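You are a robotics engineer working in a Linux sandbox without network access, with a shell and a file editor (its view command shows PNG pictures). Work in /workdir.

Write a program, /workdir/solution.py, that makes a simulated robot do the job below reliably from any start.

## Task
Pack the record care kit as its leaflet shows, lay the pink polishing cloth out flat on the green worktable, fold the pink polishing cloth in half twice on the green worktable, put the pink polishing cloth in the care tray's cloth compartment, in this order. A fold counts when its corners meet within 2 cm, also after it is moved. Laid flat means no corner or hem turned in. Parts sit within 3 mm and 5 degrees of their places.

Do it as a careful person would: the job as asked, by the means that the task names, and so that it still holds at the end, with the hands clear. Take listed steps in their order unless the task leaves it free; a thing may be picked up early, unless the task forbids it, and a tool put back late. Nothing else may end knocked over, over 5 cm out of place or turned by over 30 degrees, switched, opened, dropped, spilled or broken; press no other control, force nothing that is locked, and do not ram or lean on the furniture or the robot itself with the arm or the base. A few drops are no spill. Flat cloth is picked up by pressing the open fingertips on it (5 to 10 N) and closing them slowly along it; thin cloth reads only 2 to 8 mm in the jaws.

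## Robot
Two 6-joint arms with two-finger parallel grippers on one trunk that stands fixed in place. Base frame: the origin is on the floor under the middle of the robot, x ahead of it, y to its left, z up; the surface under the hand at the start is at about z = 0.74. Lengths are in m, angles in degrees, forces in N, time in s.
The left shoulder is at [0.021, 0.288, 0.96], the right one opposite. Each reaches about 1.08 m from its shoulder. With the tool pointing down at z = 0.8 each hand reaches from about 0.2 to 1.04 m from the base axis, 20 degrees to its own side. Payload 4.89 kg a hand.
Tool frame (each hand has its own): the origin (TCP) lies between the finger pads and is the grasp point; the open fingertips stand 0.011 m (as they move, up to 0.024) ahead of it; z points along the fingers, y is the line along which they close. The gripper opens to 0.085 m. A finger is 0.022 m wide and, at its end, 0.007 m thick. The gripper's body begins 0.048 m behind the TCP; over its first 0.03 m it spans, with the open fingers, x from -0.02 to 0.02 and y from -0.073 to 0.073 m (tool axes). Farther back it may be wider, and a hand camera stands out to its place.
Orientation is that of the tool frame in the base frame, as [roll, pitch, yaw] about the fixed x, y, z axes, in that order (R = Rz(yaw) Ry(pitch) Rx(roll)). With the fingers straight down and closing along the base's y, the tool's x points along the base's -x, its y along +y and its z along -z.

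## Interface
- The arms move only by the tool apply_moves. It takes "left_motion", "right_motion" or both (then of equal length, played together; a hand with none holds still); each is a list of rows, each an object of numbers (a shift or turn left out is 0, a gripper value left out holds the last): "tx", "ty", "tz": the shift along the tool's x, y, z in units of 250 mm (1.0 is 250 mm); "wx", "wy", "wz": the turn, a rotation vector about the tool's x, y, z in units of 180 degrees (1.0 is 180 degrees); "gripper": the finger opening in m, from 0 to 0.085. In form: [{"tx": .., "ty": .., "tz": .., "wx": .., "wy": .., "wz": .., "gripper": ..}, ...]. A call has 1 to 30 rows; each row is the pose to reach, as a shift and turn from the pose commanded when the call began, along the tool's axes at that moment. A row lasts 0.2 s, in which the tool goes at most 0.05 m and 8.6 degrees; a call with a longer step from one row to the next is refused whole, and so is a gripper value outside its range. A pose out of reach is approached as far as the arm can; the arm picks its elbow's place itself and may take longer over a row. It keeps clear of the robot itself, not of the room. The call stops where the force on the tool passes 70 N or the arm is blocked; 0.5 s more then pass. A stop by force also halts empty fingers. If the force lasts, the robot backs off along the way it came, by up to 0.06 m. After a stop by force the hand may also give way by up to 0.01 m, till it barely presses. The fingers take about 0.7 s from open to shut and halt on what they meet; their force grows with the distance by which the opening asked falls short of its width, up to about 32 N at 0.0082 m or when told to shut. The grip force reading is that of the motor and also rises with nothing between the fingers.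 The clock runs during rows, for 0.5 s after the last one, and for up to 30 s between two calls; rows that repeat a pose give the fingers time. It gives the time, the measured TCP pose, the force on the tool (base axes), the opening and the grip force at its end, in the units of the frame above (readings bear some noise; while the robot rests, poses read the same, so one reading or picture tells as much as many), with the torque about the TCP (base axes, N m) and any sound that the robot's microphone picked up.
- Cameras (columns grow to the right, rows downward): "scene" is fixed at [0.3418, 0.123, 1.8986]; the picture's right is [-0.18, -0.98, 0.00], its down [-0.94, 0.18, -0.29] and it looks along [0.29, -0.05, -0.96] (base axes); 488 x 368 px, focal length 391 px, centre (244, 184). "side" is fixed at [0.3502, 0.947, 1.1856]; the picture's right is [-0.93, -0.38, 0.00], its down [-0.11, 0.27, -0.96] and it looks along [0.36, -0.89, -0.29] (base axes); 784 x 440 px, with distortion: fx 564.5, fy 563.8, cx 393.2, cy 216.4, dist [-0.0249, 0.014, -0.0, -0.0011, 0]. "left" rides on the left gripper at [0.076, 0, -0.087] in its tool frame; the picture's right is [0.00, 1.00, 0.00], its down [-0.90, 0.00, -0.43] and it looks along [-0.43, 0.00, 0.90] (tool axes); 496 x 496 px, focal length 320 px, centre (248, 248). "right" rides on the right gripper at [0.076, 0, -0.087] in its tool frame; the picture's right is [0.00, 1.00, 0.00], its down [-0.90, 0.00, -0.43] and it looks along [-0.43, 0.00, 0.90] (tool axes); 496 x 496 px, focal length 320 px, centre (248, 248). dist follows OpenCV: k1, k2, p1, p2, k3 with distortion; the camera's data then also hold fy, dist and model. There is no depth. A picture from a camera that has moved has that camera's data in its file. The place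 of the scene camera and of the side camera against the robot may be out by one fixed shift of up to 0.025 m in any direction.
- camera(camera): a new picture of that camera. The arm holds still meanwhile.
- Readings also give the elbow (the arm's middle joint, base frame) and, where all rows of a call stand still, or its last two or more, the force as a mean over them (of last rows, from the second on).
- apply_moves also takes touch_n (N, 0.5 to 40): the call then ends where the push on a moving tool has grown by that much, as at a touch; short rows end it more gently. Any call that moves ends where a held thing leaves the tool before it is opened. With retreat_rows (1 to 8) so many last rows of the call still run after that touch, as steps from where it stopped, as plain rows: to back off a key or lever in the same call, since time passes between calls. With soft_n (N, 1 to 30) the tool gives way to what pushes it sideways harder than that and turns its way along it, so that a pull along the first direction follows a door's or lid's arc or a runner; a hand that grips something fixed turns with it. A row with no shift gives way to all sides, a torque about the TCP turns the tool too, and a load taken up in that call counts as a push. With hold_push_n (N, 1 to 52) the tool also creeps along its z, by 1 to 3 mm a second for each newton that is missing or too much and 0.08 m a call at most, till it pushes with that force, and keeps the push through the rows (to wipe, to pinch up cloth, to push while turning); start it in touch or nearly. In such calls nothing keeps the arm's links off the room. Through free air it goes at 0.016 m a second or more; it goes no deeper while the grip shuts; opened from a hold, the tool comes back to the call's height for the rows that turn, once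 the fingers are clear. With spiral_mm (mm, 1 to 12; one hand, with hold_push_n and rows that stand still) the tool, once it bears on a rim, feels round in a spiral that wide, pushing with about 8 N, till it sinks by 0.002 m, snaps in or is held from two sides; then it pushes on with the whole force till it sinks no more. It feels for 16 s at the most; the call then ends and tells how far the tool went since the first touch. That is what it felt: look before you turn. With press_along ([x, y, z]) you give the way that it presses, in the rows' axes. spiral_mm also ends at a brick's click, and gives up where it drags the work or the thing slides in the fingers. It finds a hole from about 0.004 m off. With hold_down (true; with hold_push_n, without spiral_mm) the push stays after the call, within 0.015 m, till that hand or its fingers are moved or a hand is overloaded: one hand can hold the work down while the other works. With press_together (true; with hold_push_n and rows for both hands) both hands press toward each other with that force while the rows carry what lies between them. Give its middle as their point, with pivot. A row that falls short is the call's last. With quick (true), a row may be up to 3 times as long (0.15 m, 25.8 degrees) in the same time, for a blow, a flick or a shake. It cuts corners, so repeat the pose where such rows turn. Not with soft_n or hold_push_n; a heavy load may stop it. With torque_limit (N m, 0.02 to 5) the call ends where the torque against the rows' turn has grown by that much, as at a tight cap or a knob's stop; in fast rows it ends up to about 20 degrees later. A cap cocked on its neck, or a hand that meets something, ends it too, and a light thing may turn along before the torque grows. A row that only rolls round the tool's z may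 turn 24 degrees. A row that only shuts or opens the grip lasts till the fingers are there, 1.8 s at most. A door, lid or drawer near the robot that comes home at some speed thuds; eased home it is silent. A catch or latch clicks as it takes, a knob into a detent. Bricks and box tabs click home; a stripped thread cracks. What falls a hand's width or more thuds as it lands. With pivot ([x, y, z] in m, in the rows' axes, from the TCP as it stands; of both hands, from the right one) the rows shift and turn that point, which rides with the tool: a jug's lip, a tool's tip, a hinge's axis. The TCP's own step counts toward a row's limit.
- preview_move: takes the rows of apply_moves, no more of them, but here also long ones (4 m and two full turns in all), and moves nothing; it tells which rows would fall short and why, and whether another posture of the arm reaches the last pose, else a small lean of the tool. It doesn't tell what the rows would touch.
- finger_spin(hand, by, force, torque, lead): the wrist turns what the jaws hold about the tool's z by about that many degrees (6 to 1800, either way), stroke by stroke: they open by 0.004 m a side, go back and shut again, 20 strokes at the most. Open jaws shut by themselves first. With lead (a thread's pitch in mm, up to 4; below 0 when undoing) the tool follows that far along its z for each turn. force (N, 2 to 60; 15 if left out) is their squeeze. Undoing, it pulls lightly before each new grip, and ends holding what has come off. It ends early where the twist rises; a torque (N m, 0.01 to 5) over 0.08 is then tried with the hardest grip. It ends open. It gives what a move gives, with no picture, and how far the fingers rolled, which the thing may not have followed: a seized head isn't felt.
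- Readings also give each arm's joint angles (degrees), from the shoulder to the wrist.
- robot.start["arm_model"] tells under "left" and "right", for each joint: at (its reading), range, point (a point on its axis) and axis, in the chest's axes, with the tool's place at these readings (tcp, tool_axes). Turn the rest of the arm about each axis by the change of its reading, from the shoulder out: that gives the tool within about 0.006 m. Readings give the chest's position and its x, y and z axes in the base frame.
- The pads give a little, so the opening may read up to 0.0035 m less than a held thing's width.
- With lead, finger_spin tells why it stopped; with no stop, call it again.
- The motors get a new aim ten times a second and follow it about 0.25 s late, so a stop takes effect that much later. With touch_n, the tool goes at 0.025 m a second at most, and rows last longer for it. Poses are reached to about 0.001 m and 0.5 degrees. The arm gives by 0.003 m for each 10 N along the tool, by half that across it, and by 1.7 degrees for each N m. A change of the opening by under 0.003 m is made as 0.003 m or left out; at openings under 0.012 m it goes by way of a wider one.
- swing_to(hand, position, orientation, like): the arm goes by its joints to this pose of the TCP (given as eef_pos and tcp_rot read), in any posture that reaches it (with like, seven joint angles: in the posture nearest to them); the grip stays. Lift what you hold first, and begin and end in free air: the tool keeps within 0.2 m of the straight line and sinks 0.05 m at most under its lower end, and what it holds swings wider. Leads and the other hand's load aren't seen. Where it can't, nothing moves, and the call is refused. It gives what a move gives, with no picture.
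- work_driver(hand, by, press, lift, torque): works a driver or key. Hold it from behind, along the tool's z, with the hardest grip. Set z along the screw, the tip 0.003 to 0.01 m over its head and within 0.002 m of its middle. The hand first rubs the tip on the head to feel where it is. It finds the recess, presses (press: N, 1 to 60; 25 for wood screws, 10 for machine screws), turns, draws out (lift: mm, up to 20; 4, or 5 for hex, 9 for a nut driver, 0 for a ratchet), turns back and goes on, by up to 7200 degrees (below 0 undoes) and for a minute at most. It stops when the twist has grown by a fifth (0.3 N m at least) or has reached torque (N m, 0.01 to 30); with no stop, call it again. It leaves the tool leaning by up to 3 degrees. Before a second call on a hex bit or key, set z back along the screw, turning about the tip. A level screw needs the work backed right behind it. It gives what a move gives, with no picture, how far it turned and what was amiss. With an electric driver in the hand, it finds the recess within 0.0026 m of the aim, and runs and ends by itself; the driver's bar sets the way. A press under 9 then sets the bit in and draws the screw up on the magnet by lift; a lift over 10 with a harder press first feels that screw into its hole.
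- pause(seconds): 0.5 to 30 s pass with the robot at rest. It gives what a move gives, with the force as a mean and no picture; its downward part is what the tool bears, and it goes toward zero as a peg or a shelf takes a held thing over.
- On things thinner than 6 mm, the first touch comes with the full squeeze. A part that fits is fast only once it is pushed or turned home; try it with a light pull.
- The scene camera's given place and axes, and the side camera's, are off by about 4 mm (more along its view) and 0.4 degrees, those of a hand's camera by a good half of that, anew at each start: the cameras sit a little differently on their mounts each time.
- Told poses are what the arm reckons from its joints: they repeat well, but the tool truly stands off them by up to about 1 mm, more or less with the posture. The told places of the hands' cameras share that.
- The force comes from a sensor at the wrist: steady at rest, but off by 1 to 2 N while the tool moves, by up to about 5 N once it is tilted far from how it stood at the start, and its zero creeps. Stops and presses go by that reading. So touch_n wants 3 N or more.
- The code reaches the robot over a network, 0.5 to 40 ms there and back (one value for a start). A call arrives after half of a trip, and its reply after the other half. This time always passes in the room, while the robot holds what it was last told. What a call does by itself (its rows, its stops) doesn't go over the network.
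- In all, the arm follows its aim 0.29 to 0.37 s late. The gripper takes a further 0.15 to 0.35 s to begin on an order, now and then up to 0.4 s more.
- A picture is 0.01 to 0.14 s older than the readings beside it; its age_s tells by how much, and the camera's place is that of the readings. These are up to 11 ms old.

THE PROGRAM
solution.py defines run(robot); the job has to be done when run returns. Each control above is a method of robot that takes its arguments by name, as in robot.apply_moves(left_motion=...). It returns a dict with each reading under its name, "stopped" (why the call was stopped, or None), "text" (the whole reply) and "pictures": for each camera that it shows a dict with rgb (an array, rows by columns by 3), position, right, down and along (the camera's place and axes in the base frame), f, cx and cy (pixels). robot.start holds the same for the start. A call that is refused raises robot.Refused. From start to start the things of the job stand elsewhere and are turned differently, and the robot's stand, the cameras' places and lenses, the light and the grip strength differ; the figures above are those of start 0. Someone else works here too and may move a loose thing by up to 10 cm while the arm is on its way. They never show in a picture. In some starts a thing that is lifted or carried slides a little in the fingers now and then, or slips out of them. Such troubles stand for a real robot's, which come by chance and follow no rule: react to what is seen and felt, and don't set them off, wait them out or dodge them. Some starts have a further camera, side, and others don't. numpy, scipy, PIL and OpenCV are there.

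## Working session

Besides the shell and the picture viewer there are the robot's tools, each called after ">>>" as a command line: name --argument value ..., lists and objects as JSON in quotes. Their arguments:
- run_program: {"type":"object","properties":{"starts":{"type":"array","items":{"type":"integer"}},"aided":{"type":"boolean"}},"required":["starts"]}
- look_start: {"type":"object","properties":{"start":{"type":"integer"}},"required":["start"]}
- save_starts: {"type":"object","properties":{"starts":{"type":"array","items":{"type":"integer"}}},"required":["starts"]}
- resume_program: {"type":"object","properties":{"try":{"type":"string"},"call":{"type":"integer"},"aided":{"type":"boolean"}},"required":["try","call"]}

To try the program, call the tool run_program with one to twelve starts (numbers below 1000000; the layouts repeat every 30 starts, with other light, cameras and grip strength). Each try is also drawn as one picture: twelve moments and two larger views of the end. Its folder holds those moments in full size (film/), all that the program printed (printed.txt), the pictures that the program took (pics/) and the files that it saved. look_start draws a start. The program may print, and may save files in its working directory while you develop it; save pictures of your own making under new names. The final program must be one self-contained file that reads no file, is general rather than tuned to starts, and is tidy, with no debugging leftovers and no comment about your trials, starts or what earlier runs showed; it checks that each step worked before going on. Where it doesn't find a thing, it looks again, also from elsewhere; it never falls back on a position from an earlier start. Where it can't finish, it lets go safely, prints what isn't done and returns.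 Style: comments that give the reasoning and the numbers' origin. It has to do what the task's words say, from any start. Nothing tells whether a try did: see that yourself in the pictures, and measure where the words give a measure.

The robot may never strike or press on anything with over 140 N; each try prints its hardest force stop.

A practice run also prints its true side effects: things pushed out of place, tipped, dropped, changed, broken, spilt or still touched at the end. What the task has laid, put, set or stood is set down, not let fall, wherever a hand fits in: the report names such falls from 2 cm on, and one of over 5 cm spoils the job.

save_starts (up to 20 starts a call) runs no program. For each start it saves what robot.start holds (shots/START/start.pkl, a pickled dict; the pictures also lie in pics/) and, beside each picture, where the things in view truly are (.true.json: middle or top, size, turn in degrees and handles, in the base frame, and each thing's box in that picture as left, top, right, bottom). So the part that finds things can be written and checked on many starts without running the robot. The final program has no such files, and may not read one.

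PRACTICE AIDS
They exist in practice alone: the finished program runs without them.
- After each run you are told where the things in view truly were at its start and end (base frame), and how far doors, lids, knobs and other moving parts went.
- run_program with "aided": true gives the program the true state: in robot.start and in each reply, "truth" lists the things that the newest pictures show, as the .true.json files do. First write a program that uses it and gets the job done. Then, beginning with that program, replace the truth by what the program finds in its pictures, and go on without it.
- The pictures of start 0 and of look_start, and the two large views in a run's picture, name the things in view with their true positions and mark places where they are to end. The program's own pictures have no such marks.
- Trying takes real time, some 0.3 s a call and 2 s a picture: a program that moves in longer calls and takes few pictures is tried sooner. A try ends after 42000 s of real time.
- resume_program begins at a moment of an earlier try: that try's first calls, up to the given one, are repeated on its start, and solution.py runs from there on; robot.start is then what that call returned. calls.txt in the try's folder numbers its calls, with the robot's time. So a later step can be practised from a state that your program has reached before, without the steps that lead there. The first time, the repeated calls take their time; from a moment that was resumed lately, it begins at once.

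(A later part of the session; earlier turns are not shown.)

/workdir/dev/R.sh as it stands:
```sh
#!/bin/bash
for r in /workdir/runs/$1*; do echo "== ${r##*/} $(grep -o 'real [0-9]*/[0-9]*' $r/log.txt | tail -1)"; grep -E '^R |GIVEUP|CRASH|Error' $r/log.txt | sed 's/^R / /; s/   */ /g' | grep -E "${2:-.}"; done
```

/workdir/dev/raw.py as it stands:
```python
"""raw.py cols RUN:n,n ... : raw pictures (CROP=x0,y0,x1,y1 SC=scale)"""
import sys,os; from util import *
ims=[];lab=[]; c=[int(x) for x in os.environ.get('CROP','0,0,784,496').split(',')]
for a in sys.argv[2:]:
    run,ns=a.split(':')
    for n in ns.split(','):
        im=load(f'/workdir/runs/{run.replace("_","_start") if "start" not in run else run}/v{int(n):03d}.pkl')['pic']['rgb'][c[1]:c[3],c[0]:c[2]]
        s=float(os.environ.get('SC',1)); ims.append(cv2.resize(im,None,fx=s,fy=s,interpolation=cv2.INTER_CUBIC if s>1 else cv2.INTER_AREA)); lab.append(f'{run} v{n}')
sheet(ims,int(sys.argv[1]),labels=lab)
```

>>> run_program --starts '[907,909,911,914,916,917,918,923,924,926,927,929]' --aided true

```text
start 907: the program ran to its end; ended at 269 s after 166 calls; force stops 0; side effects: none; picture: runs/072_start907/film.png
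truly, at the start (base frame, m): record care tray middle [0.677, -0.1, 0.761], turned -90.0 degrees; blue cleaner bottle middle [0.518, 0.159, 0.788], turned -105.0 degrees; orange cleaner bottle middle [0.525, -0.298, 0.776], turned -48.0 degrees; yellow stylus brush middle [0.53, 0.018, 0.774], turned -90.0 degrees; silver record weight middle [0.432, 0.099, 0.768], turned -173.0 degrees; black stylus scale middle [0.465, -0.265, 0.76], turned -84.0 degrees; walnut record brush middle [0.465, -0.14, 0.765], turned -94.0 degrees; green bubble level middle [0.421, -0.019, 0.757], turned 103.0 degrees; brass spindle adapter middle [0.538, -0.235, 0.765], turned -179.0 degrees; red stylus box middle [0.53, -0.048, 0.762], turned -85.0 degrees; purple stylus gel pot middle [0.528, -0.117, 0.762], turned 1.0 degrees; pink polishing cloth middle [0.834, 0.44, 0.758], its own corners [[0.802, 0.54, 0.741], [0.857, 0.484, 0.741], [0.927, 0.426, 0.741], [0.761, 0.378, 0.741]], 28% lying open; green worktable top [0.72, -0.08, 0.74], turned -90.0 degrees; care tray's cloth compartment top [0.677, 0.021, 0.755], turned -90.0 degrees; beige work board middle [0.605, -0.1, 0.744], turned -90.0 degrees; yellow kids t-shirt middle [0.833, -0.635, 0.772], its own corners (two of the hem, then the upper outer ends) [[0.754, -0.64, 0.741], [0.826, -0.631, 0.741], [0.883, -0.734, 0.741], [0.778, -0.559, 0.741]], the middle of its top edge [0.917, -0.658, 0.745], 20% lying open
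truly, at the end (base frame, m): record care tray middle [0.677, -0.1, 0.761], turned -90.0 degrees; blue cleaner bottle middle [0.735, -0.155, 0.802], turned -90.0 degrees; orange cleaner bottle middle [0.525, -0.298, 0.776], turned -48.0 degrees; yellow stylus brush middle [0.53, 0.018, 0.774], turned -90.0 degrees; silver record weight middle [0.675, -0.165, 0.774], turned -168.0 degrees; black stylus scale middle [0.465, -0.265, 0.76], turned -84.0 degrees; walnut record brush middle [0.465, -0.14, 0.765], turned -94.0 degrees; green bubble level middle [0.421, -0.019, 0.757], turned 103.0 degrees; brass spindle adapter middle [0.538, -0.235, 0.765], turned -179.0 degrees; red stylus box middle [0.53, -0.048, 0.762], turned -85.0 degrees; purple stylus gel pot middle [0.528, -0.117, 0.762], turned 1.0 degrees; pink polishing cloth middle [0.674, 0.028, 0.759], its own corners [[0.615, 0.091, 0.76], [0.615, 0.092, 0.759], [0.614, 0.089, 0.757], [0.614, 0.082, 0.756]], 27% lying open; green worktable top [0.72, -0.08, 0.74], turned -90.0 degrees; care tray's cloth compartment top [0.677, 0.021, 0.755], turned -90.0 degrees; beige work board middle [0.605, -0.1, 0.744], turned -90.0 degrees

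start 909: the program ran to its end; ended at 277 s after 166 calls; force stops 0; side effects: none; picture: runs/072_start909/film.png
truly, at the start (base frame, m): record care tray middle [0.577, -0.25, 0.761], turned -90.0 degrees; blue cleaner bottle middle [0.423, -0.055, 0.796], turned 121.0 degrees; orange cleaner bottle middle [0.431, -0.419, 0.776], turned -133.0 degrees; yellow stylus brush middle [0.43, -0.132, 0.774], turned -90.0 degrees; silver record weight middle [0.4, 0.059, 0.759], turned 44.0 degrees; black stylus scale middle [0.381, -0.484, 0.757], turned 29.0 degrees; walnut record brush middle [0.365, -0.29, 0.765], turned -94.0 degrees; green bubble level middle [0.385, -0.143, 0.76], turned 99.0 degrees; brass spindle adapter middle [0.43, -0.36, 0.765], turned -88.0 degrees; red stylus box middle [0.43, -0.198, 0.762], turned -85.0 degrees; purple stylus gel pot middle [0.433, -0.282, 0.762], turned -95.0 degrees; pink polishing cloth middle [0.631, 0.319, 0.759], its own corners [[0.598, 0.409, 0.741], [0.633, 0.34, 0.741], [0.733, 0.284, 0.741], [0.546, 0.273, 0.741]], 31% lying open; green worktable top [0.62, -0.23, 0.74], turned -90.0 degrees; care tray's cloth compartment top [0.577, -0.129, 0.755], turned -90.0 degrees; beige work board middle [0.505, -0.25, 0.744], turned -90.0 degrees; yellow kids t-shirt middle [0.733, -0.785, 0.772], its own corners (two of the hem, then the upper outer ends) [[0.654, -0.79, 0.741], [0.726, -0.781, 0.741], [0.783, -0.884, 0.741], [0.679, -0.709, 0.741]], the middle of its top edge [0.817, -0.808, 0.745], 20% lying open
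truly, at the end (base frame, m): record care tray middle [0.577, -0.25, 0.761], turned -90.0 degrees; blue cleaner bottle middle [0.634, -0.305, 0.802], turned 134.0 degrees; orange cleaner bottle middle [0.431, -0.419, 0.776], turned -133.0 degrees; yellow stylus brush middle [0.43, -0.132, 0.774], turned -90.0 degrees; silver record weight middle [0.575, -0.314, 0.774], turned 38.0 degrees; black stylus scale middle [0.381, -0.484, 0.757], turned 29.0 degrees; walnut record brush middle [0.365, -0.29, 0.765], turned -94.0 degrees; green bubble level middle [0.385, -0.143, 0.76], turned 99.0 degrees; brass spindle adapter middle [0.43, -0.36, 0.765], turned -88.0 degrees; red stylus box middle [0.43, -0.198, 0.762], turned -85.0 degrees; purple stylus gel pot middle [0.433, -0.282, 0.762], turned -95.0 degrees; pink polishing cloth middle [0.575, -0.121, 0.759], its own corners [[0.511, -0.059, 0.759], [0.514, -0.058, 0.759], [0.515, -0.061, 0.757], [0.514, -0.068, 0.756]], 27% lying open; green worktable top [0.62, -0.23, 0.74], turned -90.0 degrees; care tray's cloth compartment top [0.577, -0.129, 0.755], turned -90.0 degrees; beige work board middle [0.505, -0.25, 0.744], turned -90.0 degrees

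start 911: the program ran to its end; ended at 280 s after 167 calls; force stops 0; side effects: none; picture: runs/072_start911/film.png
truly, at the start (base frame, m): record care tray middle [0.577, -0.25, 0.761], turned -90.0 degrees; blue cleaner bottle middle [0.436, -0.035, 0.796], turned -85.0 degrees; orange cleaner bottle middle [0.43, -0.435, 0.776], turned -93.0 degrees; yellow stylus brush middle [0.423, -0.119, 0.774], turned -46.0 degrees; silver record weight middle [0.347, -0.067, 0.768], turned -121.0 degrees; black stylus scale middle [0.378, -0.516, 0.751], turned -52.0 degrees; walnut record brush middle [0.365, -0.29, 0.765], turned -94.0 degrees; green bubble level middle [0.375, -0.145, 0.76], turned 12.0 degrees; brass spindle adapter middle [0.446, -0.362, 0.765], turned -82.0 degrees; red stylus box middle [0.43, -0.198, 0.762], turned -85.0 degrees; purple stylus gel pot middle [0.433, -0.282, 0.762], turned -95.0 degrees; pink polishing cloth middle [0.63, 0.334, 0.758], its own corners [[0.693, 0.438, 0.741], [0.646, 0.35, 0.741], [0.704, 0.257, 0.741], [0.524, 0.328, 0.741]], 35% lying open; green worktable top [0.62, -0.23, 0.74], turned -90.0 degrees; care tray's cloth compartment top [0.577, -0.129, 0.755], turned -90.0 degrees; beige work board middle [0.505, -0.25, 0.744], turned -90.0 degrees
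truly, at the end (base frame, m): record care tray middle [0.577, -0.25, 0.761], turned -90.0 degrees; blue cleaner bottle middle [0.635, -0.305, 0.802], turned -75.0 degrees; orange cleaner bottle middle [0.43, -0.435, 0.776], turned -93.0 degrees; yellow stylus brush middle [0.423, -0.119, 0.774], turned -46.0 degrees; silver record weight middle [0.574, -0.316, 0.774], turned -117.0 degrees; black stylus scale middle [0.378, -0.516, 0.751], turned -52.0 degrees; walnut record brush middle [0.365, -0.29, 0.765], turned -94.0 degrees; green bubble level middle [0.375, -0.145, 0.76], turned 12.0 degrees; brass spindle adapter middle [0.446, -0.362, 0.765], turned -82.0 degrees; red stylus box middle [0.43, -0.198, 0.762], turned -85.0 degrees; purple stylus gel pot middle [0.433, -0.282, 0.762], turned -95.0 degrees; pink polishing cloth middle [0.578, -0.119, 0.759], its own corners [[0.52, -0.06, 0.756], [0.527, -0.056, 0.76], [0.523, -0.051, 0.758], [0.525, -0.052, 0.756]], 27% lying open; green worktable top [0.62, -0.23, 0.74], turned -90.0 degrees; care tray's cloth compartment top [0.577, -0.129, 0.755], turned -90.0 degrees; beige work board middle [0.505, -0.25, 0.744], turned -90.0 degrees

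start 914: the program ran to its end; ended at 308 s after 187 calls; force stops 0; side effects: none; picture: runs/072_start914/film.png
truly, at the start (base frame, m): record care tray middle [0.577, -0.2, 0.761], turned -90.0 degrees; blue cleaner bottle middle [0.499, 0.072, 0.788], turned 157.0 degrees; orange cleaner bottle middle [0.43, -0.385, 0.776], turned -93.0 degrees; yellow stylus brush middle [0.455, -0.069, 0.774], turned -170.0 degrees; silver record weight middle [0.339, 0.038, 0.765], turned -123.0 degrees; black stylus scale middle [0.41, -0.473, 0.751], turned -160.0 degrees; walnut record brush middle [0.367, -0.273, 0.765], turned -95.0 degrees; green bubble level middle [0.345, -0.073, 0.76], turned 27.0 degrees; brass spindle adapter middle [0.43, -0.31, 0.765], turned -88.0 degrees; red stylus box middle [0.417, -0.058, 0.762], turned 87.0 degrees; purple stylus gel pot middle [0.433, -0.232, 0.762], turned -95.0 degrees; pink polishing cloth middle [0.677, 0.337, 0.759], its own corners [[0.638, 0.427, 0.741], [0.691, 0.357, 0.741], [0.776, 0.324, 0.741], [0.628, 0.289, 0.741]], 28% lying open; green worktable top [0.62, -0.18, 0.74], turned -90.0 degrees; care tray's cloth compartment top [0.577, -0.079, 0.755], turned -90.0 degrees; beige work board middle [0.505, -0.2, 0.744], turned -90.0 degrees
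truly, at the end (base frame, m): record care tray middle [0.577, -0.2, 0.761], turned -90.0 degrees; blue cleaner bottle middle [0.635, -0.255, 0.802], turned 172.0 degrees; orange cleaner bottle middle [0.43, -0.385, 0.776], turned -93.0 degrees; yellow stylus brush middle [0.455, -0.069, 0.774], turned -170.0 degrees; silver record weight middle [0.575, -0.265, 0.774], turned -121.0 degrees; black stylus scale middle [0.41, -0.473, 0.751], turned -160.0 degrees; walnut record brush middle [0.367, -0.273, 0.765], turned -95.0 degrees; green bubble level middle [0.345, -0.073, 0.76], turned 27.0 degrees; brass spindle adapter middle [0.43, -0.31, 0.765], turned -88.0 degrees; red stylus box middle [0.417, -0.058, 0.762], turned 87.0 degrees; purple stylus gel pot middle [0.433, -0.232, 0.762], turned -95.0 degrees; pink polishing cloth middle [0.578, -0.07, 0.759], its own corners [[0.52, -0.008, 0.758], [0.52, -0.013, 0.756], [0.519, -0.011, 0.767], [0.519, -0.008, 0.76]], 27% lying open; green worktable top [0.62, -0.18, 0.74], turned -90.0 degrees; care tray's cloth compartment top [0.577, -0.079, 0.755], turned -90.0 degrees; beige work board middle [0.505, -0.2, 0.744], turned -90.0 degrees

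start 916: the program ran to its end; ended at 386 s after 234 calls; force stops 0; side effects: none; picture: runs/072_start916/film.png
truly, at the start (base frame, m): record care tray middle [0.727, -0.2, 0.761], turned -90.0 degrees; blue cleaner bottle middle [0.475, 0.09, 0.758], turned 4.0 degrees; orange cleaner bottle middle [0.58, -0.385, 0.776], turned -93.0 degrees; yellow stylus brush middle [0.58, -0.082, 0.774], turned -90.0 degrees; silver record weight middle [0.653, 0.105, 0.759], turned -23.0 degrees; black stylus scale middle [0.512, -0.399, 0.76], turned -34.0 degrees; walnut record brush middle [0.515, -0.24, 0.765], turned -94.0 degrees; green bubble level middle [0.536, -0.089, 0.76], turned 7.0 degrees; brass spindle adapter middle [0.58, -0.31, 0.765], turned -88.0 degrees; red stylus box middle [0.574, -0.174, 0.762], turned 171.0 degrees; purple stylus gel pot middle [0.583, -0.232, 0.762], turned -95.0 degrees; pink polishing cloth middle [0.897, 0.384, 0.759], its own corners [[0.852, 0.467, 0.741], [0.892, 0.393, 0.741], [0.991, 0.353, 0.742], [0.855, 0.368, 0.741]], 28% lying open; green worktable top [0.77, -0.18, 0.74], turned -90.0 degrees; care tray's cloth compartment top [0.727, -0.079, 0.755], turned -90.0 degrees; beige work board middle [0.655, -0.2, 0.744], turned -90.0 degrees
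truly, at the end (base frame, m): record care tray middle [0.727, -0.2, 0.761], turned -90.0 degrees; blue cleaner bottle middle [0.786, -0.255, 0.802], turned 102.0 degrees; orange cleaner bottle middle [0.58, -0.385, 0.776], turned -93.0 degrees; yellow stylus brush middle [0.58, -0.082, 0.774], turned -90.0 degrees; silver record weight middle [0.724, -0.265, 0.774], turned -20.0 degrees; black stylus scale middle [0.512, -0.399, 0.76], turned -34.0 degrees; walnut record brush middle [0.515, -0.24, 0.765], turned -94.0 degrees; green bubble level middle [0.536, -0.089, 0.76], turned 7.0 degrees; brass spindle adapter middle [0.58, -0.31, 0.765], turned -88.0 degrees; red stylus box middle [0.574, -0.174, 0.762], turned 171.0 degrees; purple stylus gel pot middle [0.583, -0.232, 0.762], turned -95.0 degrees; pink polishing cloth middle [0.653, 0.184, 0.742], its own corners [[0.776, 0.061, 0.751], [0.538, 0.07, 0.754], [0.527, 0.314, 0.745], [0.762, 0.291, 0.741]], 98% lying open; green worktable top [0.77, -0.18, 0.74], turned -90.0 degrees; care tray's cloth compartment top [0.727, -0.079, 0.755], turned -90.0 degrees

start 917: the program ran to its end; ended at 367 s after 209 calls; force stops 0; side effects: none; picture: runs/072_start917/film.png
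truly, at the start (base frame, m): record care tray middle [0.527, -0.25, 0.761], turned -90.0 degrees; blue cleaner bottle middle [0.33, 0.024, 0.788], turned -160.0 degrees; orange cleaner bottle middle [0.363, -0.415, 0.776], turned 89.0 degrees; yellow stylus brush middle [0.38, -0.132, 0.774], turned -90.0 degrees; silver record weight middle [0.36, -0.066, 0.768], turned -12.0 degrees; black stylus scale middle [0.326, -0.529, 0.751], turned -144.0 degrees; walnut record brush middle [0.315, -0.29, 0.765], turned -94.0 degrees; green bubble level middle [0.315, -0.175, 0.76], turned -91.0 degrees; brass spindle adapter middle [0.38, -0.36, 0.765], turned -88.0 degrees; red stylus box middle [0.401, -0.175, 0.762], turned 81.0 degrees; purple stylus gel pot middle [0.383, -0.282, 0.762], turned -95.0 degrees; pink polishing cloth middle [0.562, 0.341, 0.757], its own corners [[0.565, 0.453, 0.741], [0.573, 0.364, 0.741], [0.639, 0.249, 0.741], [0.477, 0.326, 0.741]], 33% lying open; green worktable top [0.57, -0.23, 0.74], turned -90.0 degrees; care tray's cloth compartment top [0.527, -0.129, 0.755], turned -90.0 degrees; beige work board middle [0.455, -0.25, 0.744], turned -90.0 degrees; care kit leaflet middle [0.949, 0.22, 0.975], turned -89.0 degrees
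truly, at the end (base frame, m): record care tray middle [0.527, -0.25, 0.761], turned -90.0 degrees; blue cleaner bottle middle [0.585, -0.305, 0.802], turned -149.0 degrees; orange cleaner bottle middle [0.363, -0.415, 0.776], turned 89.0 degrees; yellow stylus brush middle [0.38, -0.132, 0.774], turned -90.0 degrees; silver record weight middle [0.525, -0.315, 0.774], turned -10.0 degrees; black stylus scale middle [0.326, -0.529, 0.751], turned -144.0 degrees; walnut record brush middle [0.315, -0.29, 0.765], turned -94.0 degrees; green bubble level middle [0.315, -0.175, 0.76], turned -91.0 degrees; brass spindle adapter middle [0.38, -0.36, 0.765], turned -88.0 degrees; red stylus box middle [0.401, -0.175, 0.762], turned 81.0 degrees; purple stylus gel pot middle [0.383, -0.282, 0.762], turned -95.0 degrees; pink polishing cloth middle [0.572, 0.141, 0.754], its own corners [[0.567, 0.171, 0.743], [0.678, 0.173, 0.743], [0.612, 0.159, 0.741], [0.478, 0.041, 0.741]], 39% lying open; care tray's cloth compartment top [0.527, -0.129, 0.755], turned -90.0 degrees; care kit leaflet middle [0.949, 0.22, 0.975], turned -89.0 degrees

start 918: the program ran to its end; ended at 342 s after 196 calls; force stops 0; side effects: none; picture: runs/072_start918/film.png
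truly, at the start (base frame, m): record care tray middle [0.577, -0.2, 0.761], turned -90.0 degrees; blue cleaner bottle middle [0.342, -0.064, 0.796], turned 169.0 degrees; orange cleaner bottle middle [0.43, -0.385, 0.776], turned -93.0 degrees; yellow stylus brush middle [0.456, -0.088, 0.774], turned -86.0 degrees; silver record weight middle [0.357, 0.027, 0.767], turned 42.0 degrees; black stylus scale middle [0.365, -0.433, 0.758], turned -65.0 degrees; walnut record brush middle [0.365, -0.24, 0.765], turned -94.0 degrees; green bubble level middle [0.365, -0.125, 0.76], turned -91.0 degrees; brass spindle adapter middle [0.43, -0.31, 0.765], turned -88.0 degrees; red stylus box middle [0.43, -0.148, 0.762], turned -85.0 degrees; purple stylus gel pot middle [0.433, -0.232, 0.762], turned -95.0 degrees; pink polishing cloth middle [0.685, 0.341, 0.757], its own corners [[0.651, 0.445, 0.741], [0.697, 0.396, 0.748], [0.798, 0.308, 0.741], [0.592, 0.284, 0.741]], 34% lying open; green worktable top [0.62, -0.18, 0.74], turned -90.0 degrees; care tray's cloth compartment top [0.577, -0.079, 0.755], turned -90.0 degrees; beige work board middle [0.505, -0.2, 0.744], turned -90.0 degrees
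truly, at the end (base frame, m): record care tray middle [0.577, -0.2, 0.761], turned -90.0 degrees; blue cleaner bottle middle [0.635, -0.255, 0.802], turned -179.0 degrees; orange cleaner bottle middle [0.43, -0.385, 0.776], turned -93.0 degrees; yellow stylus brush middle [0.456, -0.088, 0.774], turned -86.0 degrees; silver record weight middle [0.575, -0.265, 0.774], turned 46.0 degrees; black stylus scale middle [0.365, -0.434, 0.758], turned -65.0 degrees; walnut record brush middle [0.365, -0.24, 0.765], turned -94.0 degrees; green bubble level middle [0.365, -0.125, 0.76], turned -91.0 degrees; brass spindle adapter middle [0.43, -0.31, 0.765], turned -88.0 degrees; red stylus box middle [0.43, -0.148, 0.762], turned -85.0 degrees; purple stylus gel pot middle [0.433, -0.232, 0.762], turned -95.0 degrees; pink polishing cloth middle [0.718, 0.206, 0.754], its own corners [[0.745, 0.157, 0.765], [0.688, 0.246, 0.741], [0.62, 0.237, 0.759], [0.67, 0.127, 0.748]], 30% lying open; green worktable top [0.62, -0.18, 0.74], turned -90.0 degrees; care tray's cloth compartment top [0.577, -0.079, 0.755], turned -90.0 degrees

start 923: the program ran to its end; ended at 272 s after 177 calls; force stops 0; side effects: none; picture: runs/072_start923/film.png
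truly, at the start (base frame, m): record care tray middle [0.577, -0.3, 0.761], turned -90.0 degrees; blue cleaner bottle middle [0.332, -0.013, 0.758], turned -179.0 degrees; orange cleaner bottle middle [0.431, -0.51, 0.776], turned 12.0 degrees; yellow stylus brush middle [0.455, -0.167, 0.774], turned 38.0 degrees; silver record weight middle [0.428, 0.013, 0.759], turned 177.0 degrees; black stylus scale middle [0.357, -0.509, 0.76], turned -161.0 degrees; walnut record brush middle [0.365, -0.34, 0.765], turned -94.0 degrees; green bubble level middle [0.357, -0.2, 0.76], turned 4.0 degrees; brass spindle adapter middle [0.43, -0.41, 0.765], turned -88.0 degrees; red stylus box middle [0.443, -0.277, 0.762], turned -9.0 degrees; purple stylus gel pot middle [0.431, -0.346, 0.762], turned 177.0 degrees; pink polishing cloth middle [0.735, 0.251, 0.76], its own corners [[0.726, 0.358, 0.742], [0.747, 0.272, 0.741], [0.82, 0.189, 0.741], [0.645, 0.244, 0.741]], 30% lying open; green worktable top [0.62, -0.28, 0.74], turned -90.0 degrees; care tray's cloth compartment top [0.577, -0.179, 0.755], turned -90.0 degrees; beige work board middle [0.505, -0.3, 0.744], turned -90.0 degrees; yellow kids t-shirt middle [0.733, -0.835, 0.772], its own corners (two of the hem, then the upper outer ends) [[0.654, -0.84, 0.741], [0.726, -0.831, 0.741], [0.783, -0.934, 0.741], [0.679, -0.759, 0.741]], the middle of its top edge [0.817, -0.858, 0.745], 20% lying open
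truly, at the end (base frame, m): record care tray middle [0.577, -0.3, 0.761], turned -90.0 degrees; blue cleaner bottle middle [0.635, -0.355, 0.802], turned 132.0 degrees; orange cleaner bottle middle [0.431, -0.51, 0.776], turned 12.0 degrees; yellow stylus brush middle [0.455, -0.167, 0.774], turned 38.0 degrees; silver record weight middle [0.575, -0.365, 0.774], turned 175.0 degrees; black stylus scale middle [0.357, -0.509, 0.76], turned -161.0 degrees; walnut record brush middle [0.365, -0.34, 0.765], turned -94.0 degrees; green bubble level middle [0.357, -0.2, 0.76], turned 4.0 degrees; brass spindle adapter middle [0.43, -0.41, 0.765], turned -88.0 degrees; red stylus box middle [0.443, -0.277, 0.762], turned -9.0 degrees; purple stylus gel pot middle [0.431, -0.346, 0.762], turned 177.0 degrees; pink polishing cloth middle [0.576, -0.17, 0.759], its own corners [[0.518, -0.106, 0.766], [0.519, -0.106, 0.764], [0.518, -0.109, 0.763], [0.517, -0.113, 0.756]], 26% lying open; green worktable top [0.62, -0.28, 0.74], turned -90.0 degrees; care tray's cloth compartment top [0.577, -0.179, 0.755], turned -90.0 degrees; beige work board middle [0.505, -0.3, 0.744], turned -90.0 degrees

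start 924: the program ran to its end; ended at 257 s after 167 calls; force stops 0; side effects: none; picture: runs/072_start924/film.png
truly, at the start (base frame, m): record care tray middle [0.627, -0.25, 0.761], turned -90.0 degrees; blue cleaner bottle middle [0.546, 0.056, 0.788], turned 120.0 degrees; orange cleaner bottle middle [0.501, -0.409, 0.776], turned -39.0 degrees; yellow stylus brush middle [0.48, -0.132, 0.774], turned -90.0 degrees; silver record weight middle [0.394, -0.043, 0.768], turned 144.0 degrees; black stylus scale middle [0.446, -0.481, 0.758], turned -64.0 degrees; walnut record brush middle [0.415, -0.29, 0.765], turned -94.0 degrees; green bubble level middle [0.369, -0.156, 0.756], turned 53.0 degrees; brass spindle adapter middle [0.48, -0.36, 0.765], turned -88.0 degrees; red stylus box middle [0.49, -0.181, 0.762], turned -42.0 degrees; purple stylus gel pot middle [0.483, -0.282, 0.762], turned -95.0 degrees; pink polishing cloth middle [0.692, 0.346, 0.759], its own corners [[0.658, 0.446, 0.741], [0.69, 0.363, 0.741], [0.786, 0.304, 0.741], [0.634, 0.317, 0.741]], 28% lying open; green worktable top [0.67, -0.23, 0.74], turned -90.0 degrees; care tray's cloth compartment top [0.627, -0.129, 0.755], turned -90.0 degrees; beige work board middle [0.555, -0.25, 0.744], turned -90.0 degrees; care kit leaflet middle [1.045, 0.22, 0.975], turned -90.0 degrees
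truly, at the end (base frame, m): record care tray middle [0.627, -0.25, 0.761], turned -90.0 degrees; blue cleaner bottle middle [0.686, -0.305, 0.802], turned 130.0 degrees; orange cleaner bottle middle [0.501, -0.409, 0.776], turned -39.0 degrees; yellow stylus brush middle [0.48, -0.132, 0.774], turned -90.0 degrees; silver record weight middle [0.625, -0.315, 0.774], turned 137.0 degrees; black stylus scale middle [0.446, -0.481, 0.758], turned -64.0 degrees; walnut record brush middle [0.415, -0.29, 0.765], turned -94.0 degrees; green bubble level middle [0.369, -0.156, 0.756], turned 53.0 degrees; brass spindle adapter middle [0.48, -0.36, 0.765], turned -88.0 degrees; red stylus box middle [0.49, -0.181, 0.762], turned -42.0 degrees; purple stylus gel pot middle [0.483, -0.282, 0.762], turned -95.0 degrees; pink polishing cloth middle [0.625, -0.121, 0.759], its own corners [[0.564, -0.058, 0.761], [0.567, -0.057, 0.76], [0.566, -0.061, 0.758], [0.564, -0.067, 0.757]], 27% lying open; green worktable top [0.67, -0.23, 0.74], turned -90.0 degrees; care tray's cloth compartment top [0.627, -0.129, 0.755], turned -90.0 degrees; beige work board middle [0.555, -0.25, 0.744], turned -90.0 degrees

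start 926: the program ran to its end; ended at 288 s after 178 calls; force stops 0; side effects: none; picture: runs/072_start926/film.png
truly, at the start (base frame, m): record care tray middle [0.577, -0.25, 0.761], turned -90.0 degrees; blue cleaner bottle middle [0.481, 0.044, 0.758], turned -3.0 degrees; orange cleaner bottle middle [0.451, -0.449, 0.776], turned 47.0 degrees; yellow stylus brush middle [0.418, -0.138, 0.774], turned 32.0 degrees; silver record weight middle [0.364, 0.038, 0.759], turned 13.0 degrees; black stylus scale middle [0.365, -0.415, 0.76], turned -84.0 degrees; walnut record brush middle [0.365, -0.29, 0.765], turned -94.0 degrees; green bubble level middle [0.319, -0.107, 0.756], turned -114.0 degrees; brass spindle adapter middle [0.433, -0.375, 0.765], turned -59.0 degrees; red stylus box middle [0.43, -0.198, 0.762], turned -85.0 degrees; purple stylus gel pot middle [0.433, -0.282, 0.762], turned -95.0 degrees; pink polishing cloth middle [0.634, 0.338, 0.756], its own corners [[0.616, 0.438, 0.741], [0.641, 0.359, 0.741], [0.727, 0.282, 0.741], [0.554, 0.308, 0.741]], 33% lying open; green worktable top [0.62, -0.23, 0.74], turned -90.0 degrees; care tray's cloth compartment top [0.577, -0.129, 0.755], turned -90.0 degrees; beige work board middle [0.505, -0.25, 0.744], turned -90.0 degrees; box leaflet middle [0.995, -0.68, 0.975], turned -90.0 degrees
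truly, at the end (base frame, m): record care tray middle [0.577, -0.25, 0.761], turned -90.0 degrees; blue cleaner bottle middle [0.635, -0.305, 0.802], turned -17.0 degrees; orange cleaner bottle middle [0.451, -0.449, 0.776], turned 47.0 degrees; yellow stylus brush middle [0.418, -0.138, 0.774], turned 32.0 degrees; silver record weight middle [0.575, -0.315, 0.774], turned 11.0 degrees; black stylus scale middle [0.365, -0.415, 0.76], turned -84.0 degrees; walnut record brush middle [0.365, -0.29, 0.765], turned -94.0 degrees; green bubble level middle [0.319, -0.107, 0.756], turned -114.0 degrees; brass spindle adapter middle [0.433, -0.375, 0.765], turned -59.0 degrees; red stylus box middle [0.43, -0.198, 0.762], turned -85.0 degrees; purple stylus gel pot middle [0.433, -0.282, 0.762], turned -95.0 degrees; pink polishing cloth middle [0.576, -0.118, 0.759], its own corners [[0.515, -0.057, 0.759], [0.517, -0.053, 0.758], [0.515, -0.057, 0.756], [0.514, -0.064, 0.756]], 27% lying open; green worktable top [0.62, -0.23, 0.74], turned -90.0 degrees; care tray's cloth compartment top [0.577, -0.129, 0.755], turned -90.0 degrees; beige work board middle [0.505, -0.25, 0.744], turned -90.0 degrees

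start 927: the program ran to its end; ended at 293 s after 179 calls; force stops 0; side effects: none; picture: runs/072_start927/film.png
truly, at the start (base frame, m): record care tray middle [0.627, -0.2, 0.761], turned -90.0 degrees; blue cleaner bottle middle [0.431, 0.144, 0.788], turned 63.0 degrees; orange cleaner bottle middle [0.488, -0.399, 0.776], turned 5.0 degrees; yellow stylus brush middle [0.48, -0.082, 0.774], turned -90.0 degrees; silver record weight middle [0.519, 0.099, 0.759], turned 47.0 degrees; black stylus scale middle [0.415, -0.442, 0.756], turned -147.0 degrees; walnut record brush middle [0.415, -0.24, 0.765], turned -94.0 degrees; green bubble level middle [0.373, -0.13, 0.757], turned -163.0 degrees; brass spindle adapter middle [0.48, -0.31, 0.765], turned -88.0 degrees; red stylus box middle [0.48, -0.148, 0.762], turned -85.0 degrees; purple stylus gel pot middle [0.483, -0.232, 0.762], turned -95.0 degrees; pink polishing cloth middle [0.692, 0.347, 0.76], its own corners [[0.701, 0.459, 0.741], [0.699, 0.364, 0.741], [0.774, 0.281, 0.741], [0.594, 0.339, 0.742]], 32% lying open; green worktable top [0.67, -0.18, 0.74], turned -90.0 degrees; care tray's cloth compartment top [0.627, -0.079, 0.755], turned -90.0 degrees; beige work board middle [0.555, -0.2, 0.744], turned -90.0 degrees
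truly, at the end (base frame, m): record care tray middle [0.627, -0.2, 0.761], turned -90.0 degrees; blue cleaner bottle middle [0.685, -0.255, 0.802], turned 75.0 degrees; orange cleaner bottle middle [0.488, -0.399, 0.776], turned 5.0 degrees; yellow stylus brush middle [0.48, -0.082, 0.774], turned -90.0 degrees; silver record weight middle [0.625, -0.266, 0.774], turned 47.0 degrees; black stylus scale middle [0.415, -0.442, 0.756], turned -147.0 degrees; walnut record brush middle [0.415, -0.24, 0.765], turned -94.0 degrees; green bubble level middle [0.373, -0.13, 0.757], turned -163.0 degrees; brass spindle adapter middle [0.48, -0.31, 0.765], turned -88.0 degrees; red stylus box middle [0.48, -0.148, 0.762], turned -85.0 degrees; purple stylus gel pot middle [0.483, -0.232, 0.762], turned -95.0 degrees; pink polishing cloth middle [0.626, -0.072, 0.759], its own corners [[0.567, -0.008, 0.759], [0.569, -0.007, 0.758], [0.567, -0.01, 0.757], [0.567, -0.017, 0.756]], 27% lying open; green worktable top [0.67, -0.18, 0.74], turned -90.0 degrees; care tray's cloth compartment top [0.627, -0.079, 0.755], turned -90.0 degrees; beige work board middle [0.555, -0.2, 0.744], turned -90.0 degrees

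start 929: the program ran to its end; ended at 276 s after 174 calls; force stops 0; side effects: none; picture: runs/072_start929/film.png
truly, at the start (base frame, m): record care tray middle [0.577, -0.3, 0.761], turned -90.0 degrees; blue cleaner bottle middle [0.401, 0.043, 0.788], turned -83.0 degrees; orange cleaner bottle middle [0.41, -0.486, 0.776], turned -166.0 degrees; yellow stylus brush middle [0.434, -0.169, 0.774], turned 60.0 degrees; silver record weight middle [0.344, -0.116, 0.768], turned 133.0 degrees; black stylus scale middle [0.359, -0.57, 0.751], turned 39.0 degrees; walnut record brush middle [0.365, -0.34, 0.765], turned -94.0 degrees; green bubble level middle [0.321, -0.199, 0.757], turned 116.0 degrees; brass spindle adapter middle [0.436, -0.419, 0.765], turned 117.0 degrees; red stylus box middle [0.43, -0.248, 0.762], turned -85.0 degrees; purple stylus gel pot middle [0.433, -0.332, 0.762], turned -95.0 degrees; pink polishing cloth middle [0.683, 0.296, 0.759], its own corners [[0.679, 0.414, 0.742], [0.686, 0.317, 0.741], [0.768, 0.224, 0.743], [0.585, 0.285, 0.741]], 32% lying open; green worktable top [0.62, -0.28, 0.74], turned -90.0 degrees; care tray's cloth compartment top [0.577, -0.179, 0.755], turned -90.0 degrees; beige work board middle [0.505, -0.3, 0.744], turned -90.0 degrees
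truly, at the end (base frame, m): record care tray middle [0.577, -0.3, 0.761], turned -90.0 degrees; blue cleaner bottle middle [0.636, -0.355, 0.802], turned -69.0 degrees; orange cleaner bottle middle [0.41, -0.486, 0.776], turned -166.0 degrees; yellow stylus brush middle [0.434, -0.169, 0.774], turned 60.0 degrees; silver record weight middle [0.576, -0.365, 0.774], turned 129.0 degrees; black stylus scale middle [0.359, -0.57, 0.751], turned 39.0 degrees; walnut record brush middle [0.365, -0.34, 0.765], turned -94.0 degrees; green bubble level middle [0.321, -0.199, 0.757], turned 116.0 degrees; brass spindle adapter middle [0.436, -0.419, 0.765], turned 117.0 degrees; red stylus box middle [0.43, -0.248, 0.762], turned -85.0 degrees; purple stylus gel pot middle [0.433, -0.332, 0.762], turned -95.0 degrees; pink polishing cloth middle [0.575, -0.169, 0.759], its own corners [[0.513, -0.106, 0.761], [0.516, -0.104, 0.759], [0.517, -0.107, 0.757], [0.516, -0.114, 0.756]], 27% lying open; green worktable top [0.62, -0.28, 0.74], turned -90.0 degrees; care tray's cloth compartment top [0.577, -0.179, 0.755], turned -90.0 degrees; beige work board middle [0.505, -0.3, 0.744], turned -90.0 degrees
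```

```bash
cd /workdir; dev/R.sh 072 'tilt|lay_flat|strip|quarter|tray|GIVE|put_away|None|False' | cut -c1-200; python dev/st.py 72
```

```text
== 072_start907 real 1/717
 tilt 5.5
 lay_flat open 1.0 area 0.984 real 313
 strip True v28 far -3 -1 near -3 -0 top 11 spans [132. 262.] real 425
 quarter True v33 | al 4 3 -6 lat -3 -2 1 dz -2 -4 -4 top 18 | err 11 spans [133.1 133.9] real 595
 tray v37 | al 0 -1 -3 lat 1 -2 -8 dz -1 -3 -4 top 32 | err 10 spans [135. 136.1] real 716
 put_away True
== 072_start909 real 1/745
 tilt 2.5
 lay_flat open 0.99 area 0.990 real 344
 strip True v28 far -4 -2 near -1 -1 top 13 spans [133. 260.] real 459
 quarter True v33 | al 6 4 -7 lat -7 -5 -1 dz -2 -4 -4 top 22 | err 13 spans [134.2 134.4] real 650
 tray v37 | al 3 3 1 lat 0 -3 -9 dz 0 -2 -3 top 34 | err 10 spans [135.7 136.5] real 744
 put_away True
== 072_start911 real 1/745
 tilt 2.5
 lay_flat open 1.0 area 0.993 real 310
 strip True v28 far 5 3 near 1 -1 top 9 spans [132. 260.] real 418
 quarter True v33 | al 8 6 -1 lat 2 -1 5 dz -4 -5 -5 top 15 | err 9 spans [131.4 134.9] real 643
 tray v37 | al -3 -1 -8 lat 6 4 -2 dz -2 -4 -4 top 29 | err 10 spans [134.8 137.3] real 744
 put_away True
== 072_start914 real 1/819
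 tilt 5.5
 lay_flat open 1.0 area 0.989 real 447
 strip True v30 far -1 -2 near -8 -2 top 13 spans [133. 260.] real 544
 quarter True v35 | al 5 7 -6 lat -0 -2 3 dz -7 -10 -11 top 17 | err 14 spans [133.5 133.7] real 716
 tray v39 | al 1 2 0 lat 3 3 -2 dz -7 -9 -11 top 30 | err 11 spans [136.5 136.8] real 818
 put_away True
== 072_start916 real 1/806
 tilt 2.5
GIVEUP dev time
== 072_start917 real 2/866
 tilt 5.5
GIVEUP dev time
== 072_start918 real 3/989
 tilt 2.5
 lay_flat open 0.99 area 0.981 real 200
 strip True v25 far -14 -3 near -7 -2 top 12 spans [134. 263.] real 304
 quarter False v30 | al 19 -7 -22 lat -12 6 18 dz -5 -7 -6 top 47 | err 51 spans [129.3 154.8] real 496
GIVEUP dev time
== 072_start923 real 1/677
 tilt 5.5
 lay_flat open 1.0 area 0.994 real 310
 strip True v29 far -6 -1 near -3 -0 top 12 spans [134. 262.] real 413
 quarter True v34 | al 4 2 -7 lat -2 0 3 dz -1 -3 -8 top 16 | err 13 spans [133.6 134.9] real 573
 tray v38 | al 1 -1 -3 lat -0 -3 -7 dz -2 -3 -10 top 31 | err 12 spans [134.7 136.6] real 676
 put_away True
== 072_start924 real 2/671
 tilt 2.5
 lay_flat open 1.0 area 0.998 real 280
 strip True v28 far -4 -3 near -5 -2 top 13 spans [133. 261.] real 381
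 quarter True v33 | al 2 -0 -9 lat -4 -1 2 dz -1 -4 -4 top 16 | err 13 spans [131.9 134.7] real 554
 tray v37 | al 3 1 -2 lat 0 -3 -9 dz -1 -3 -4 top 34 | err 11 spans [136.2 137.8] real 669
 put_away True
== 072_start926 real 1/754
 tilt 5.5
 lay_flat open 0.99 area 1.001 real 336
 strip True v30 far -2 -4 near -2 -1 top 13 spans [134. 262.] real 442
 quarter True v35 | al 6 3 -8 lat -6 -3 1 dz 0 -3 -3 top 19 | err 16 spans [133.4 136. ] real 649
 tray v39 | al 3 0 -3 lat 3 0 -7 dz -1 -3 -3 top 29 | err 12 spans [137.3 138.3] real 753
 put_away True
== 072_start927 real 1/758
 tilt 5.5
 lay_flat open 1.0 area 0.985 real 350
 strip True v30 far -6 -1 near -1 -2 top 12 spans [136. 262.] real 459
 quarter True v35 | al 3 2 -7 lat -3 -1 2 dz -1 -3 -3 top 17 | err 11 spans [131.3 134.5] real 654
 tray v39 | al 2 -0 -2 lat 1 -2 -9 dz -1 -2 -3 top 32 | err 10 spans [135.2 135.8] real 757
 put_away True
== 072_start929 real 1/758
 tilt 2.5
 lay_flat open 1.0 area 0.996 real 334
 strip True v29 far -2 -3 near -0 -1 top 12 spans [132. 261.] real 443
 quarter True v34 | al 6 5 -5 lat -7 -8 -4 dz -1 -4 -5 top 22 | err 12 spans [134.5 135.8] real 655
 tray v38 | al 3 4 1 lat 1 -2 -8 dz -2 -4 -5 top 32 | err 10 spans [135.6 137.1] real 756
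 put_away True
072  7 pmS              flat z [1 6 1 1] | off  4  4 z  2  5 top 11.0 
072  9 pSm              flat z [1 1 1 1] | off  4  2 z  2  4 top 13.0 
072 11 pSm              flat z [1 1 6 1] | off  6  2 z  5  3 top 9.0 
072 14 pSpSm            flat z [1 4 5 1] | off  9  6 z  6  7 top 13.0 
072 16 pSmmmpSSmmm --
072 17 pSSmSmpSp --
072 18 pm               flat z [1 1 1 1] | off 14  7 z  2  2 top 12.0 
072 23 pSm              flat z [1 1 6 1] | off  7  4 z  5  3 top 12.0 
072 24 pSm              flat z [1 1 1 1] | off  5  5 z  3  2 top 13.0 
072 26 pSm              flat z [1 1 1 1] | off  4  3 z  2  3 top 13.0 
072 27 pSmm             flat z [1 1 2 1] | off  6  2 z  1  2 top 12.0 
072 29 pSmm             flat z [1 1 1 1] | off  4  2 z  3  4 top 12.0 
```

```bash
cd /workdir; awk '/> lay_flat/{f=1} /quarter/{print; exit} f' runs/072_start918/log.txt | grep -E '^CLOTH|PINCH|GRIP|^>|^R|OUT|pic|stop|slip|left the' | cut -c1-190; awk '/> fold_twice/{f=1} /quarter/{exit} f' runs/072_start918/log.txt | grep apply | cut -c1-260; cd dev; SC=0.8 python raw.py 4 072_918:21,22,25,26,27,28,29,30
```

```text
> lay_flat 
 [52] pic v018 left lay_flat:
CLOTH see 651,445,1 697,396,8 798,308,1 592,284,1 open 0.34 top 61 d 68 134 207 171 x 201 154
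  OUT sides [199. 171. 169.  82.] span [185. 198.] area 0.326  True 592,284:0.66*3 798,307:0.56*2 649,443:0.36*0 696,441:0.12- 756,321:0.08-
> pull ([0.592 0.284],[-0.928 -0.372],101.5,0.6557,0)
  PINCH l 604,288 g60 lean0 -> 2.4;
> draw left,60.34,False
 [59] pic v019 scene draw:left,60.34,False
CLOTH letgo 415,326,1 651,395,1 738,163,1 493,112,6 open 0.93 top 21 d 246 248 250 228 x 362 324
 [65] pic v020 right lay_flat:
 [67] pic v021 right lay_flat:
CLOTH see 415,326,1 651,395,1 739,163,1 496,95,1 open 0.96 top 13 d 246 248 252 245 x 363 338
  OUT sides [248. 245. 241. 253.] span [262. 266.] area 0.949  True 416,326:0.71*0 739,164:0.67*2 652,396:0.67*1 494,97:0.36*3
> smooth [ 0.338 -0.941]
 [79] pic v022 right lay_flat:
CLOTH see 429,303,1 671,369,1 753,133,1 508,61,1 open 0.99 top 7 d 251 250 255 255 x 366 348
  OUT sides [251. 250. 255. 254.] span [263. 265.] area 0.981 FLAT True 429,303:0.77*0 671,370:0.70*1 753,133:0.70*2 507,62:0.49*3
R lay_flat open 0.99 area 0.981 real 200
> fold_once 
  PINCH l 552,330 g46 lean0 -> 2.8; r 628,106 g46 lean0 -> 2.8;
 [87] pic v023 side fold_once:
CLOTH hanging 680,374,26 667,355,23 427,292,20 434,312,24 open 0.14 top 147 d 23 248 22 254 x 266 237
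  GRIP l:0/110 r:3/112 237 [ 0.2588 -0.9659]
 [89] pic v024 scene fold_once:
CLOTH letgo 701,290,2 688,284,1 447,220,1 453,223,2 open 0.51 top 18 d 14 249 7 257 x 263 243
 [95] pic v025 right 
CLOTH see 701,290,2 688,284,1 447,220,1 453,224,2 open 0.52 top 12 d 14 249 7 257 x 263 243
  OUT sides [128. 264. 127. 260.] span [134. 263.] area 0.516  True 702,291:0.73*0 448,222:0.66*2 733,166:0.58- 482,97:0.55-
R strip True v25 far  -14   -3 near   -7   -2 top 12 spans [134. 263.] real 304
> fold_twice 
 [98] pic v026 left fold_twice:
 [105] pic v027 right fold_twice:
CLOTH taken 701,272,4 691,271,1 453,200,1 461,204,2 open 0.48 top 29 d 10 248 9 249 x 258 240
  PINCH r 606,145 g46 lean4 -> 2.4;
 [107] pic v028 left fold_twice:
R raise_arch [ -5. -11.] gap 2.4
R clamp_arch True 2.0
 [118] pic v029 scene fold_twice:
CLOTH letgo 624,230,8 646,223,4 617,234,1 599,243,2 open 0.27 top 54 d 23 31 20 29 x 11 51
 [124] pic v030 right 
CLOTH see 625,231,8 646,224,3 617,235,1 599,243,2 open 0.27 top 47 d 23 31 20 29 x 11 51
  OUT sides [ 94. 154. 114. 138.] span [129. 155.] area 0.270  True 492,223:0.53- 647,221:0.38*1 514,109:0.14- 524,234:0.13- 596,241:0.13*3
R quarter False v30 | al   19   -7  -22 lat  -12    6   18 dz   -5   -7   -6 top 47 | err 51 spans [129.3 154.8] real 496
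 [96] apply 13 {'quick': True} real 3/306 t 149.8  ('l', [0.5731, 0.346, 0.9103], [-179.9, 0.2, 104.3], [-0.3, 0.3, -0.6], 0.0216) ('r', [0.6051, 0.0615, 0.922], [-179.9, 3.7, -75.5], [0.5, 0.8, 0.1], 0.0853)
 [97] apply 3 {'quick': True} real 1/307 t 151.0  ('l', [0.5732, 0.266, 0.8505], [180.0, -0.1, 104.7], [0.3, 0.5, 0.1], 0.0853) ('r', [0.6056, 0.142, 0.8619], [-179.9, 4.2, -75.4], [0.0, 0.2, -0.1], 0.0461)
 [99] apply 4  real 1/309 t 152.6  ('r', [0.6053, 0.1414, 0.7924], [-179.9, 4.2, -75.4], [-0.1, 0.3, 0.3], 0.0461)
 [100] apply 4  real 3/312 t 154.0  ('r', [0.6055, 0.1416, 0.7655], [-180.0, 3.7, -75.4], [0.3, -0.3, 0.4], 0.0461)
 [101] apply 3  real 4/316 t 155.2  ('r', [0.6059, 0.1419, 0.7634], [-180.0, 3.7, -75.4], [-1.2, -0.2, 7.8], 0.0463)
 [102] apply 3  real 4/320 t 156.5  ('r', [0.606, 0.142, 0.7632], [-180.0, 3.6, -75.4], [-0.8, -1.5, 15.0], 0.0468)
 [103] apply 11  real 38/358 t 165.0  ('r', [0.6063, 0.1429, 0.766], [-179.9, 4.0, -75.5], [-1.1, 0.0, 15.9], 0.0028)
 [104] apply 2  real 5/363 t 166.0  ('r', [0.6064, 0.1432, 0.7759], [179.8, 3.9, -75.5], [0.6, 0.7, -0.4], 0.0024)
 [106] apply 5  real 7/371 t 167.7  ('r', [0.6075, 0.1342, 0.7963], [-179.8, 22.2, -75.4], [0.5, 0.3, -1.2], 0.0024)
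 [108] apply 1  real 6/378 t 169.2  ('l', [0.5718, 0.2442, 0.8264], [-177.5, 0.0, 104.7], [0.2, 0.6, 0.1], 0.0752)
 [109] apply 5  real 7/385 t 170.9  ('l', [0.5721, 0.2442, 0.7639], [-177.5, 0.0, 104.7], [-0.2, 0.5, 0.1], 0.0752)
 [110] apply 10  real 36/421 t 178.3  ('l', [0.5724, 0.2442, 0.7739], [-177.1, -0.2, 104.2], [-0.2, 0.3, -0.8], 0.002) ('r', [0.6015, 0.1278, 0.808], [179.8, 18.0, -75.6], [0.7, 0.3, -1.4], 0.0024)
 [111] apply 1  real 5/426 t 179.2  ('l', [0.5724, 0.2442, 0.7739], [-177.1, -0.2, 104.2], [-0.1, 0.4, -0.8], 0.002)
 [112] apply 5  real 9/435 t 180.8  ('l', [0.5707, 0.2438, 0.8564], [179.9, 0.3, 104.2], [0.0, -0.1, -0.3], 0.002) ('r', [0.5996, 0.1317, 0.888], [179.8, 8.0, -75.6], [0.6, 0.3, -1.2], 0.0024)
 [113] apply 6  real 10/445 t 182.7  ('l', [0.664, 0.2724, 0.8569], [147.1, 0.0, 104.6], [-1.1, 0.1, -0.6], 0.002) ('r', [0.677, 0.1557, 0.8845], [-146.7, 7.5, -73.2], [-0.4, 1.2, -0.6], 0.0024)
 [114] apply 11  real 15/460 t 185.6  ('l', [0.5218, 0.2363, 0.7683], [147.1, 0.0, 104.7], [-0.4, -0.1, 1.1], 0.002) ('r', [0.5337, 0.1193, 0.7948], [-146.6, 7.5, -73.2], [0.7, 2.2, -1.4], 0.0024)
 [115] apply 1  real 7/467 t 186.8  ('l', [0.5219, 0.2363, 0.7688], [147.0, 0.1, 104.2], [-0.2, -0.1, 0.9], 0.022)
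 [116] apply 5  real 8/475 t 188.5  ('l', [0.504, 0.3036, 0.8085], [147.0, 0.1, 104.1], [-0.8, -0.2, -0.3], 0.022)
 [117] apply 4  real 7/482 t 189.9  ('r', [0.5133, 0.1142, 0.7661], [-146.6, 7.5, -73.2], [0.0, 1.5, -0.4], 0.0024)
 [119] apply 1  real 6/488 t 191.4  ('l', [0.5041, 0.3036, 0.8084], [147.0, 0.0, 104.2], [-0.9, -0.2, -0.2], 0.022) ('r', [0.5136, 0.1143, 0.7674], [-147.0, 7.7, -73.2], [0.3, 1.3, 1.6], 0.0228)
 [120] apply 2  real 3/491 t 192.5  ('l', [0.4772, 0.2971, 0.8501], [147.0, 0.0, 104.2], [-0.9, 0.0, -1.3], 0.022) ('r', [0.4886, 0.1007, 0.8066], [-147.1, 7.7, -73.2], [0.9, 1.9, -1.9], 0.0224)
 [121] apply 2  real 1/491 t 193.5  ('l', [0.4775, 0.2965, 0.8901], [147.1, 0.0, 104.2], [-0.7, 0.2, -1.0], 0.022) ('r', [0.4892, 0.101, 0.8899], [-147.1, 7.7, -73.2], [0.5, 1.8, -1.8], 0.0224)
 [122] apply 6 {'quick': True} real 1/493 t 195.4  ('l', [0.4184, 0.6189, 1.0208], [-179.9, 0.2, -179.8], [-0.2, -0.3, -0.8], 0.022)
 [123] apply 8 {'quick': True} real 2/495 t 197.7  ('r', [0.5954, 0.1804, 0.9794], [-179.8, -11.9, 179.8], [-0.3, 0.1, 0.4], 0.0853)
```

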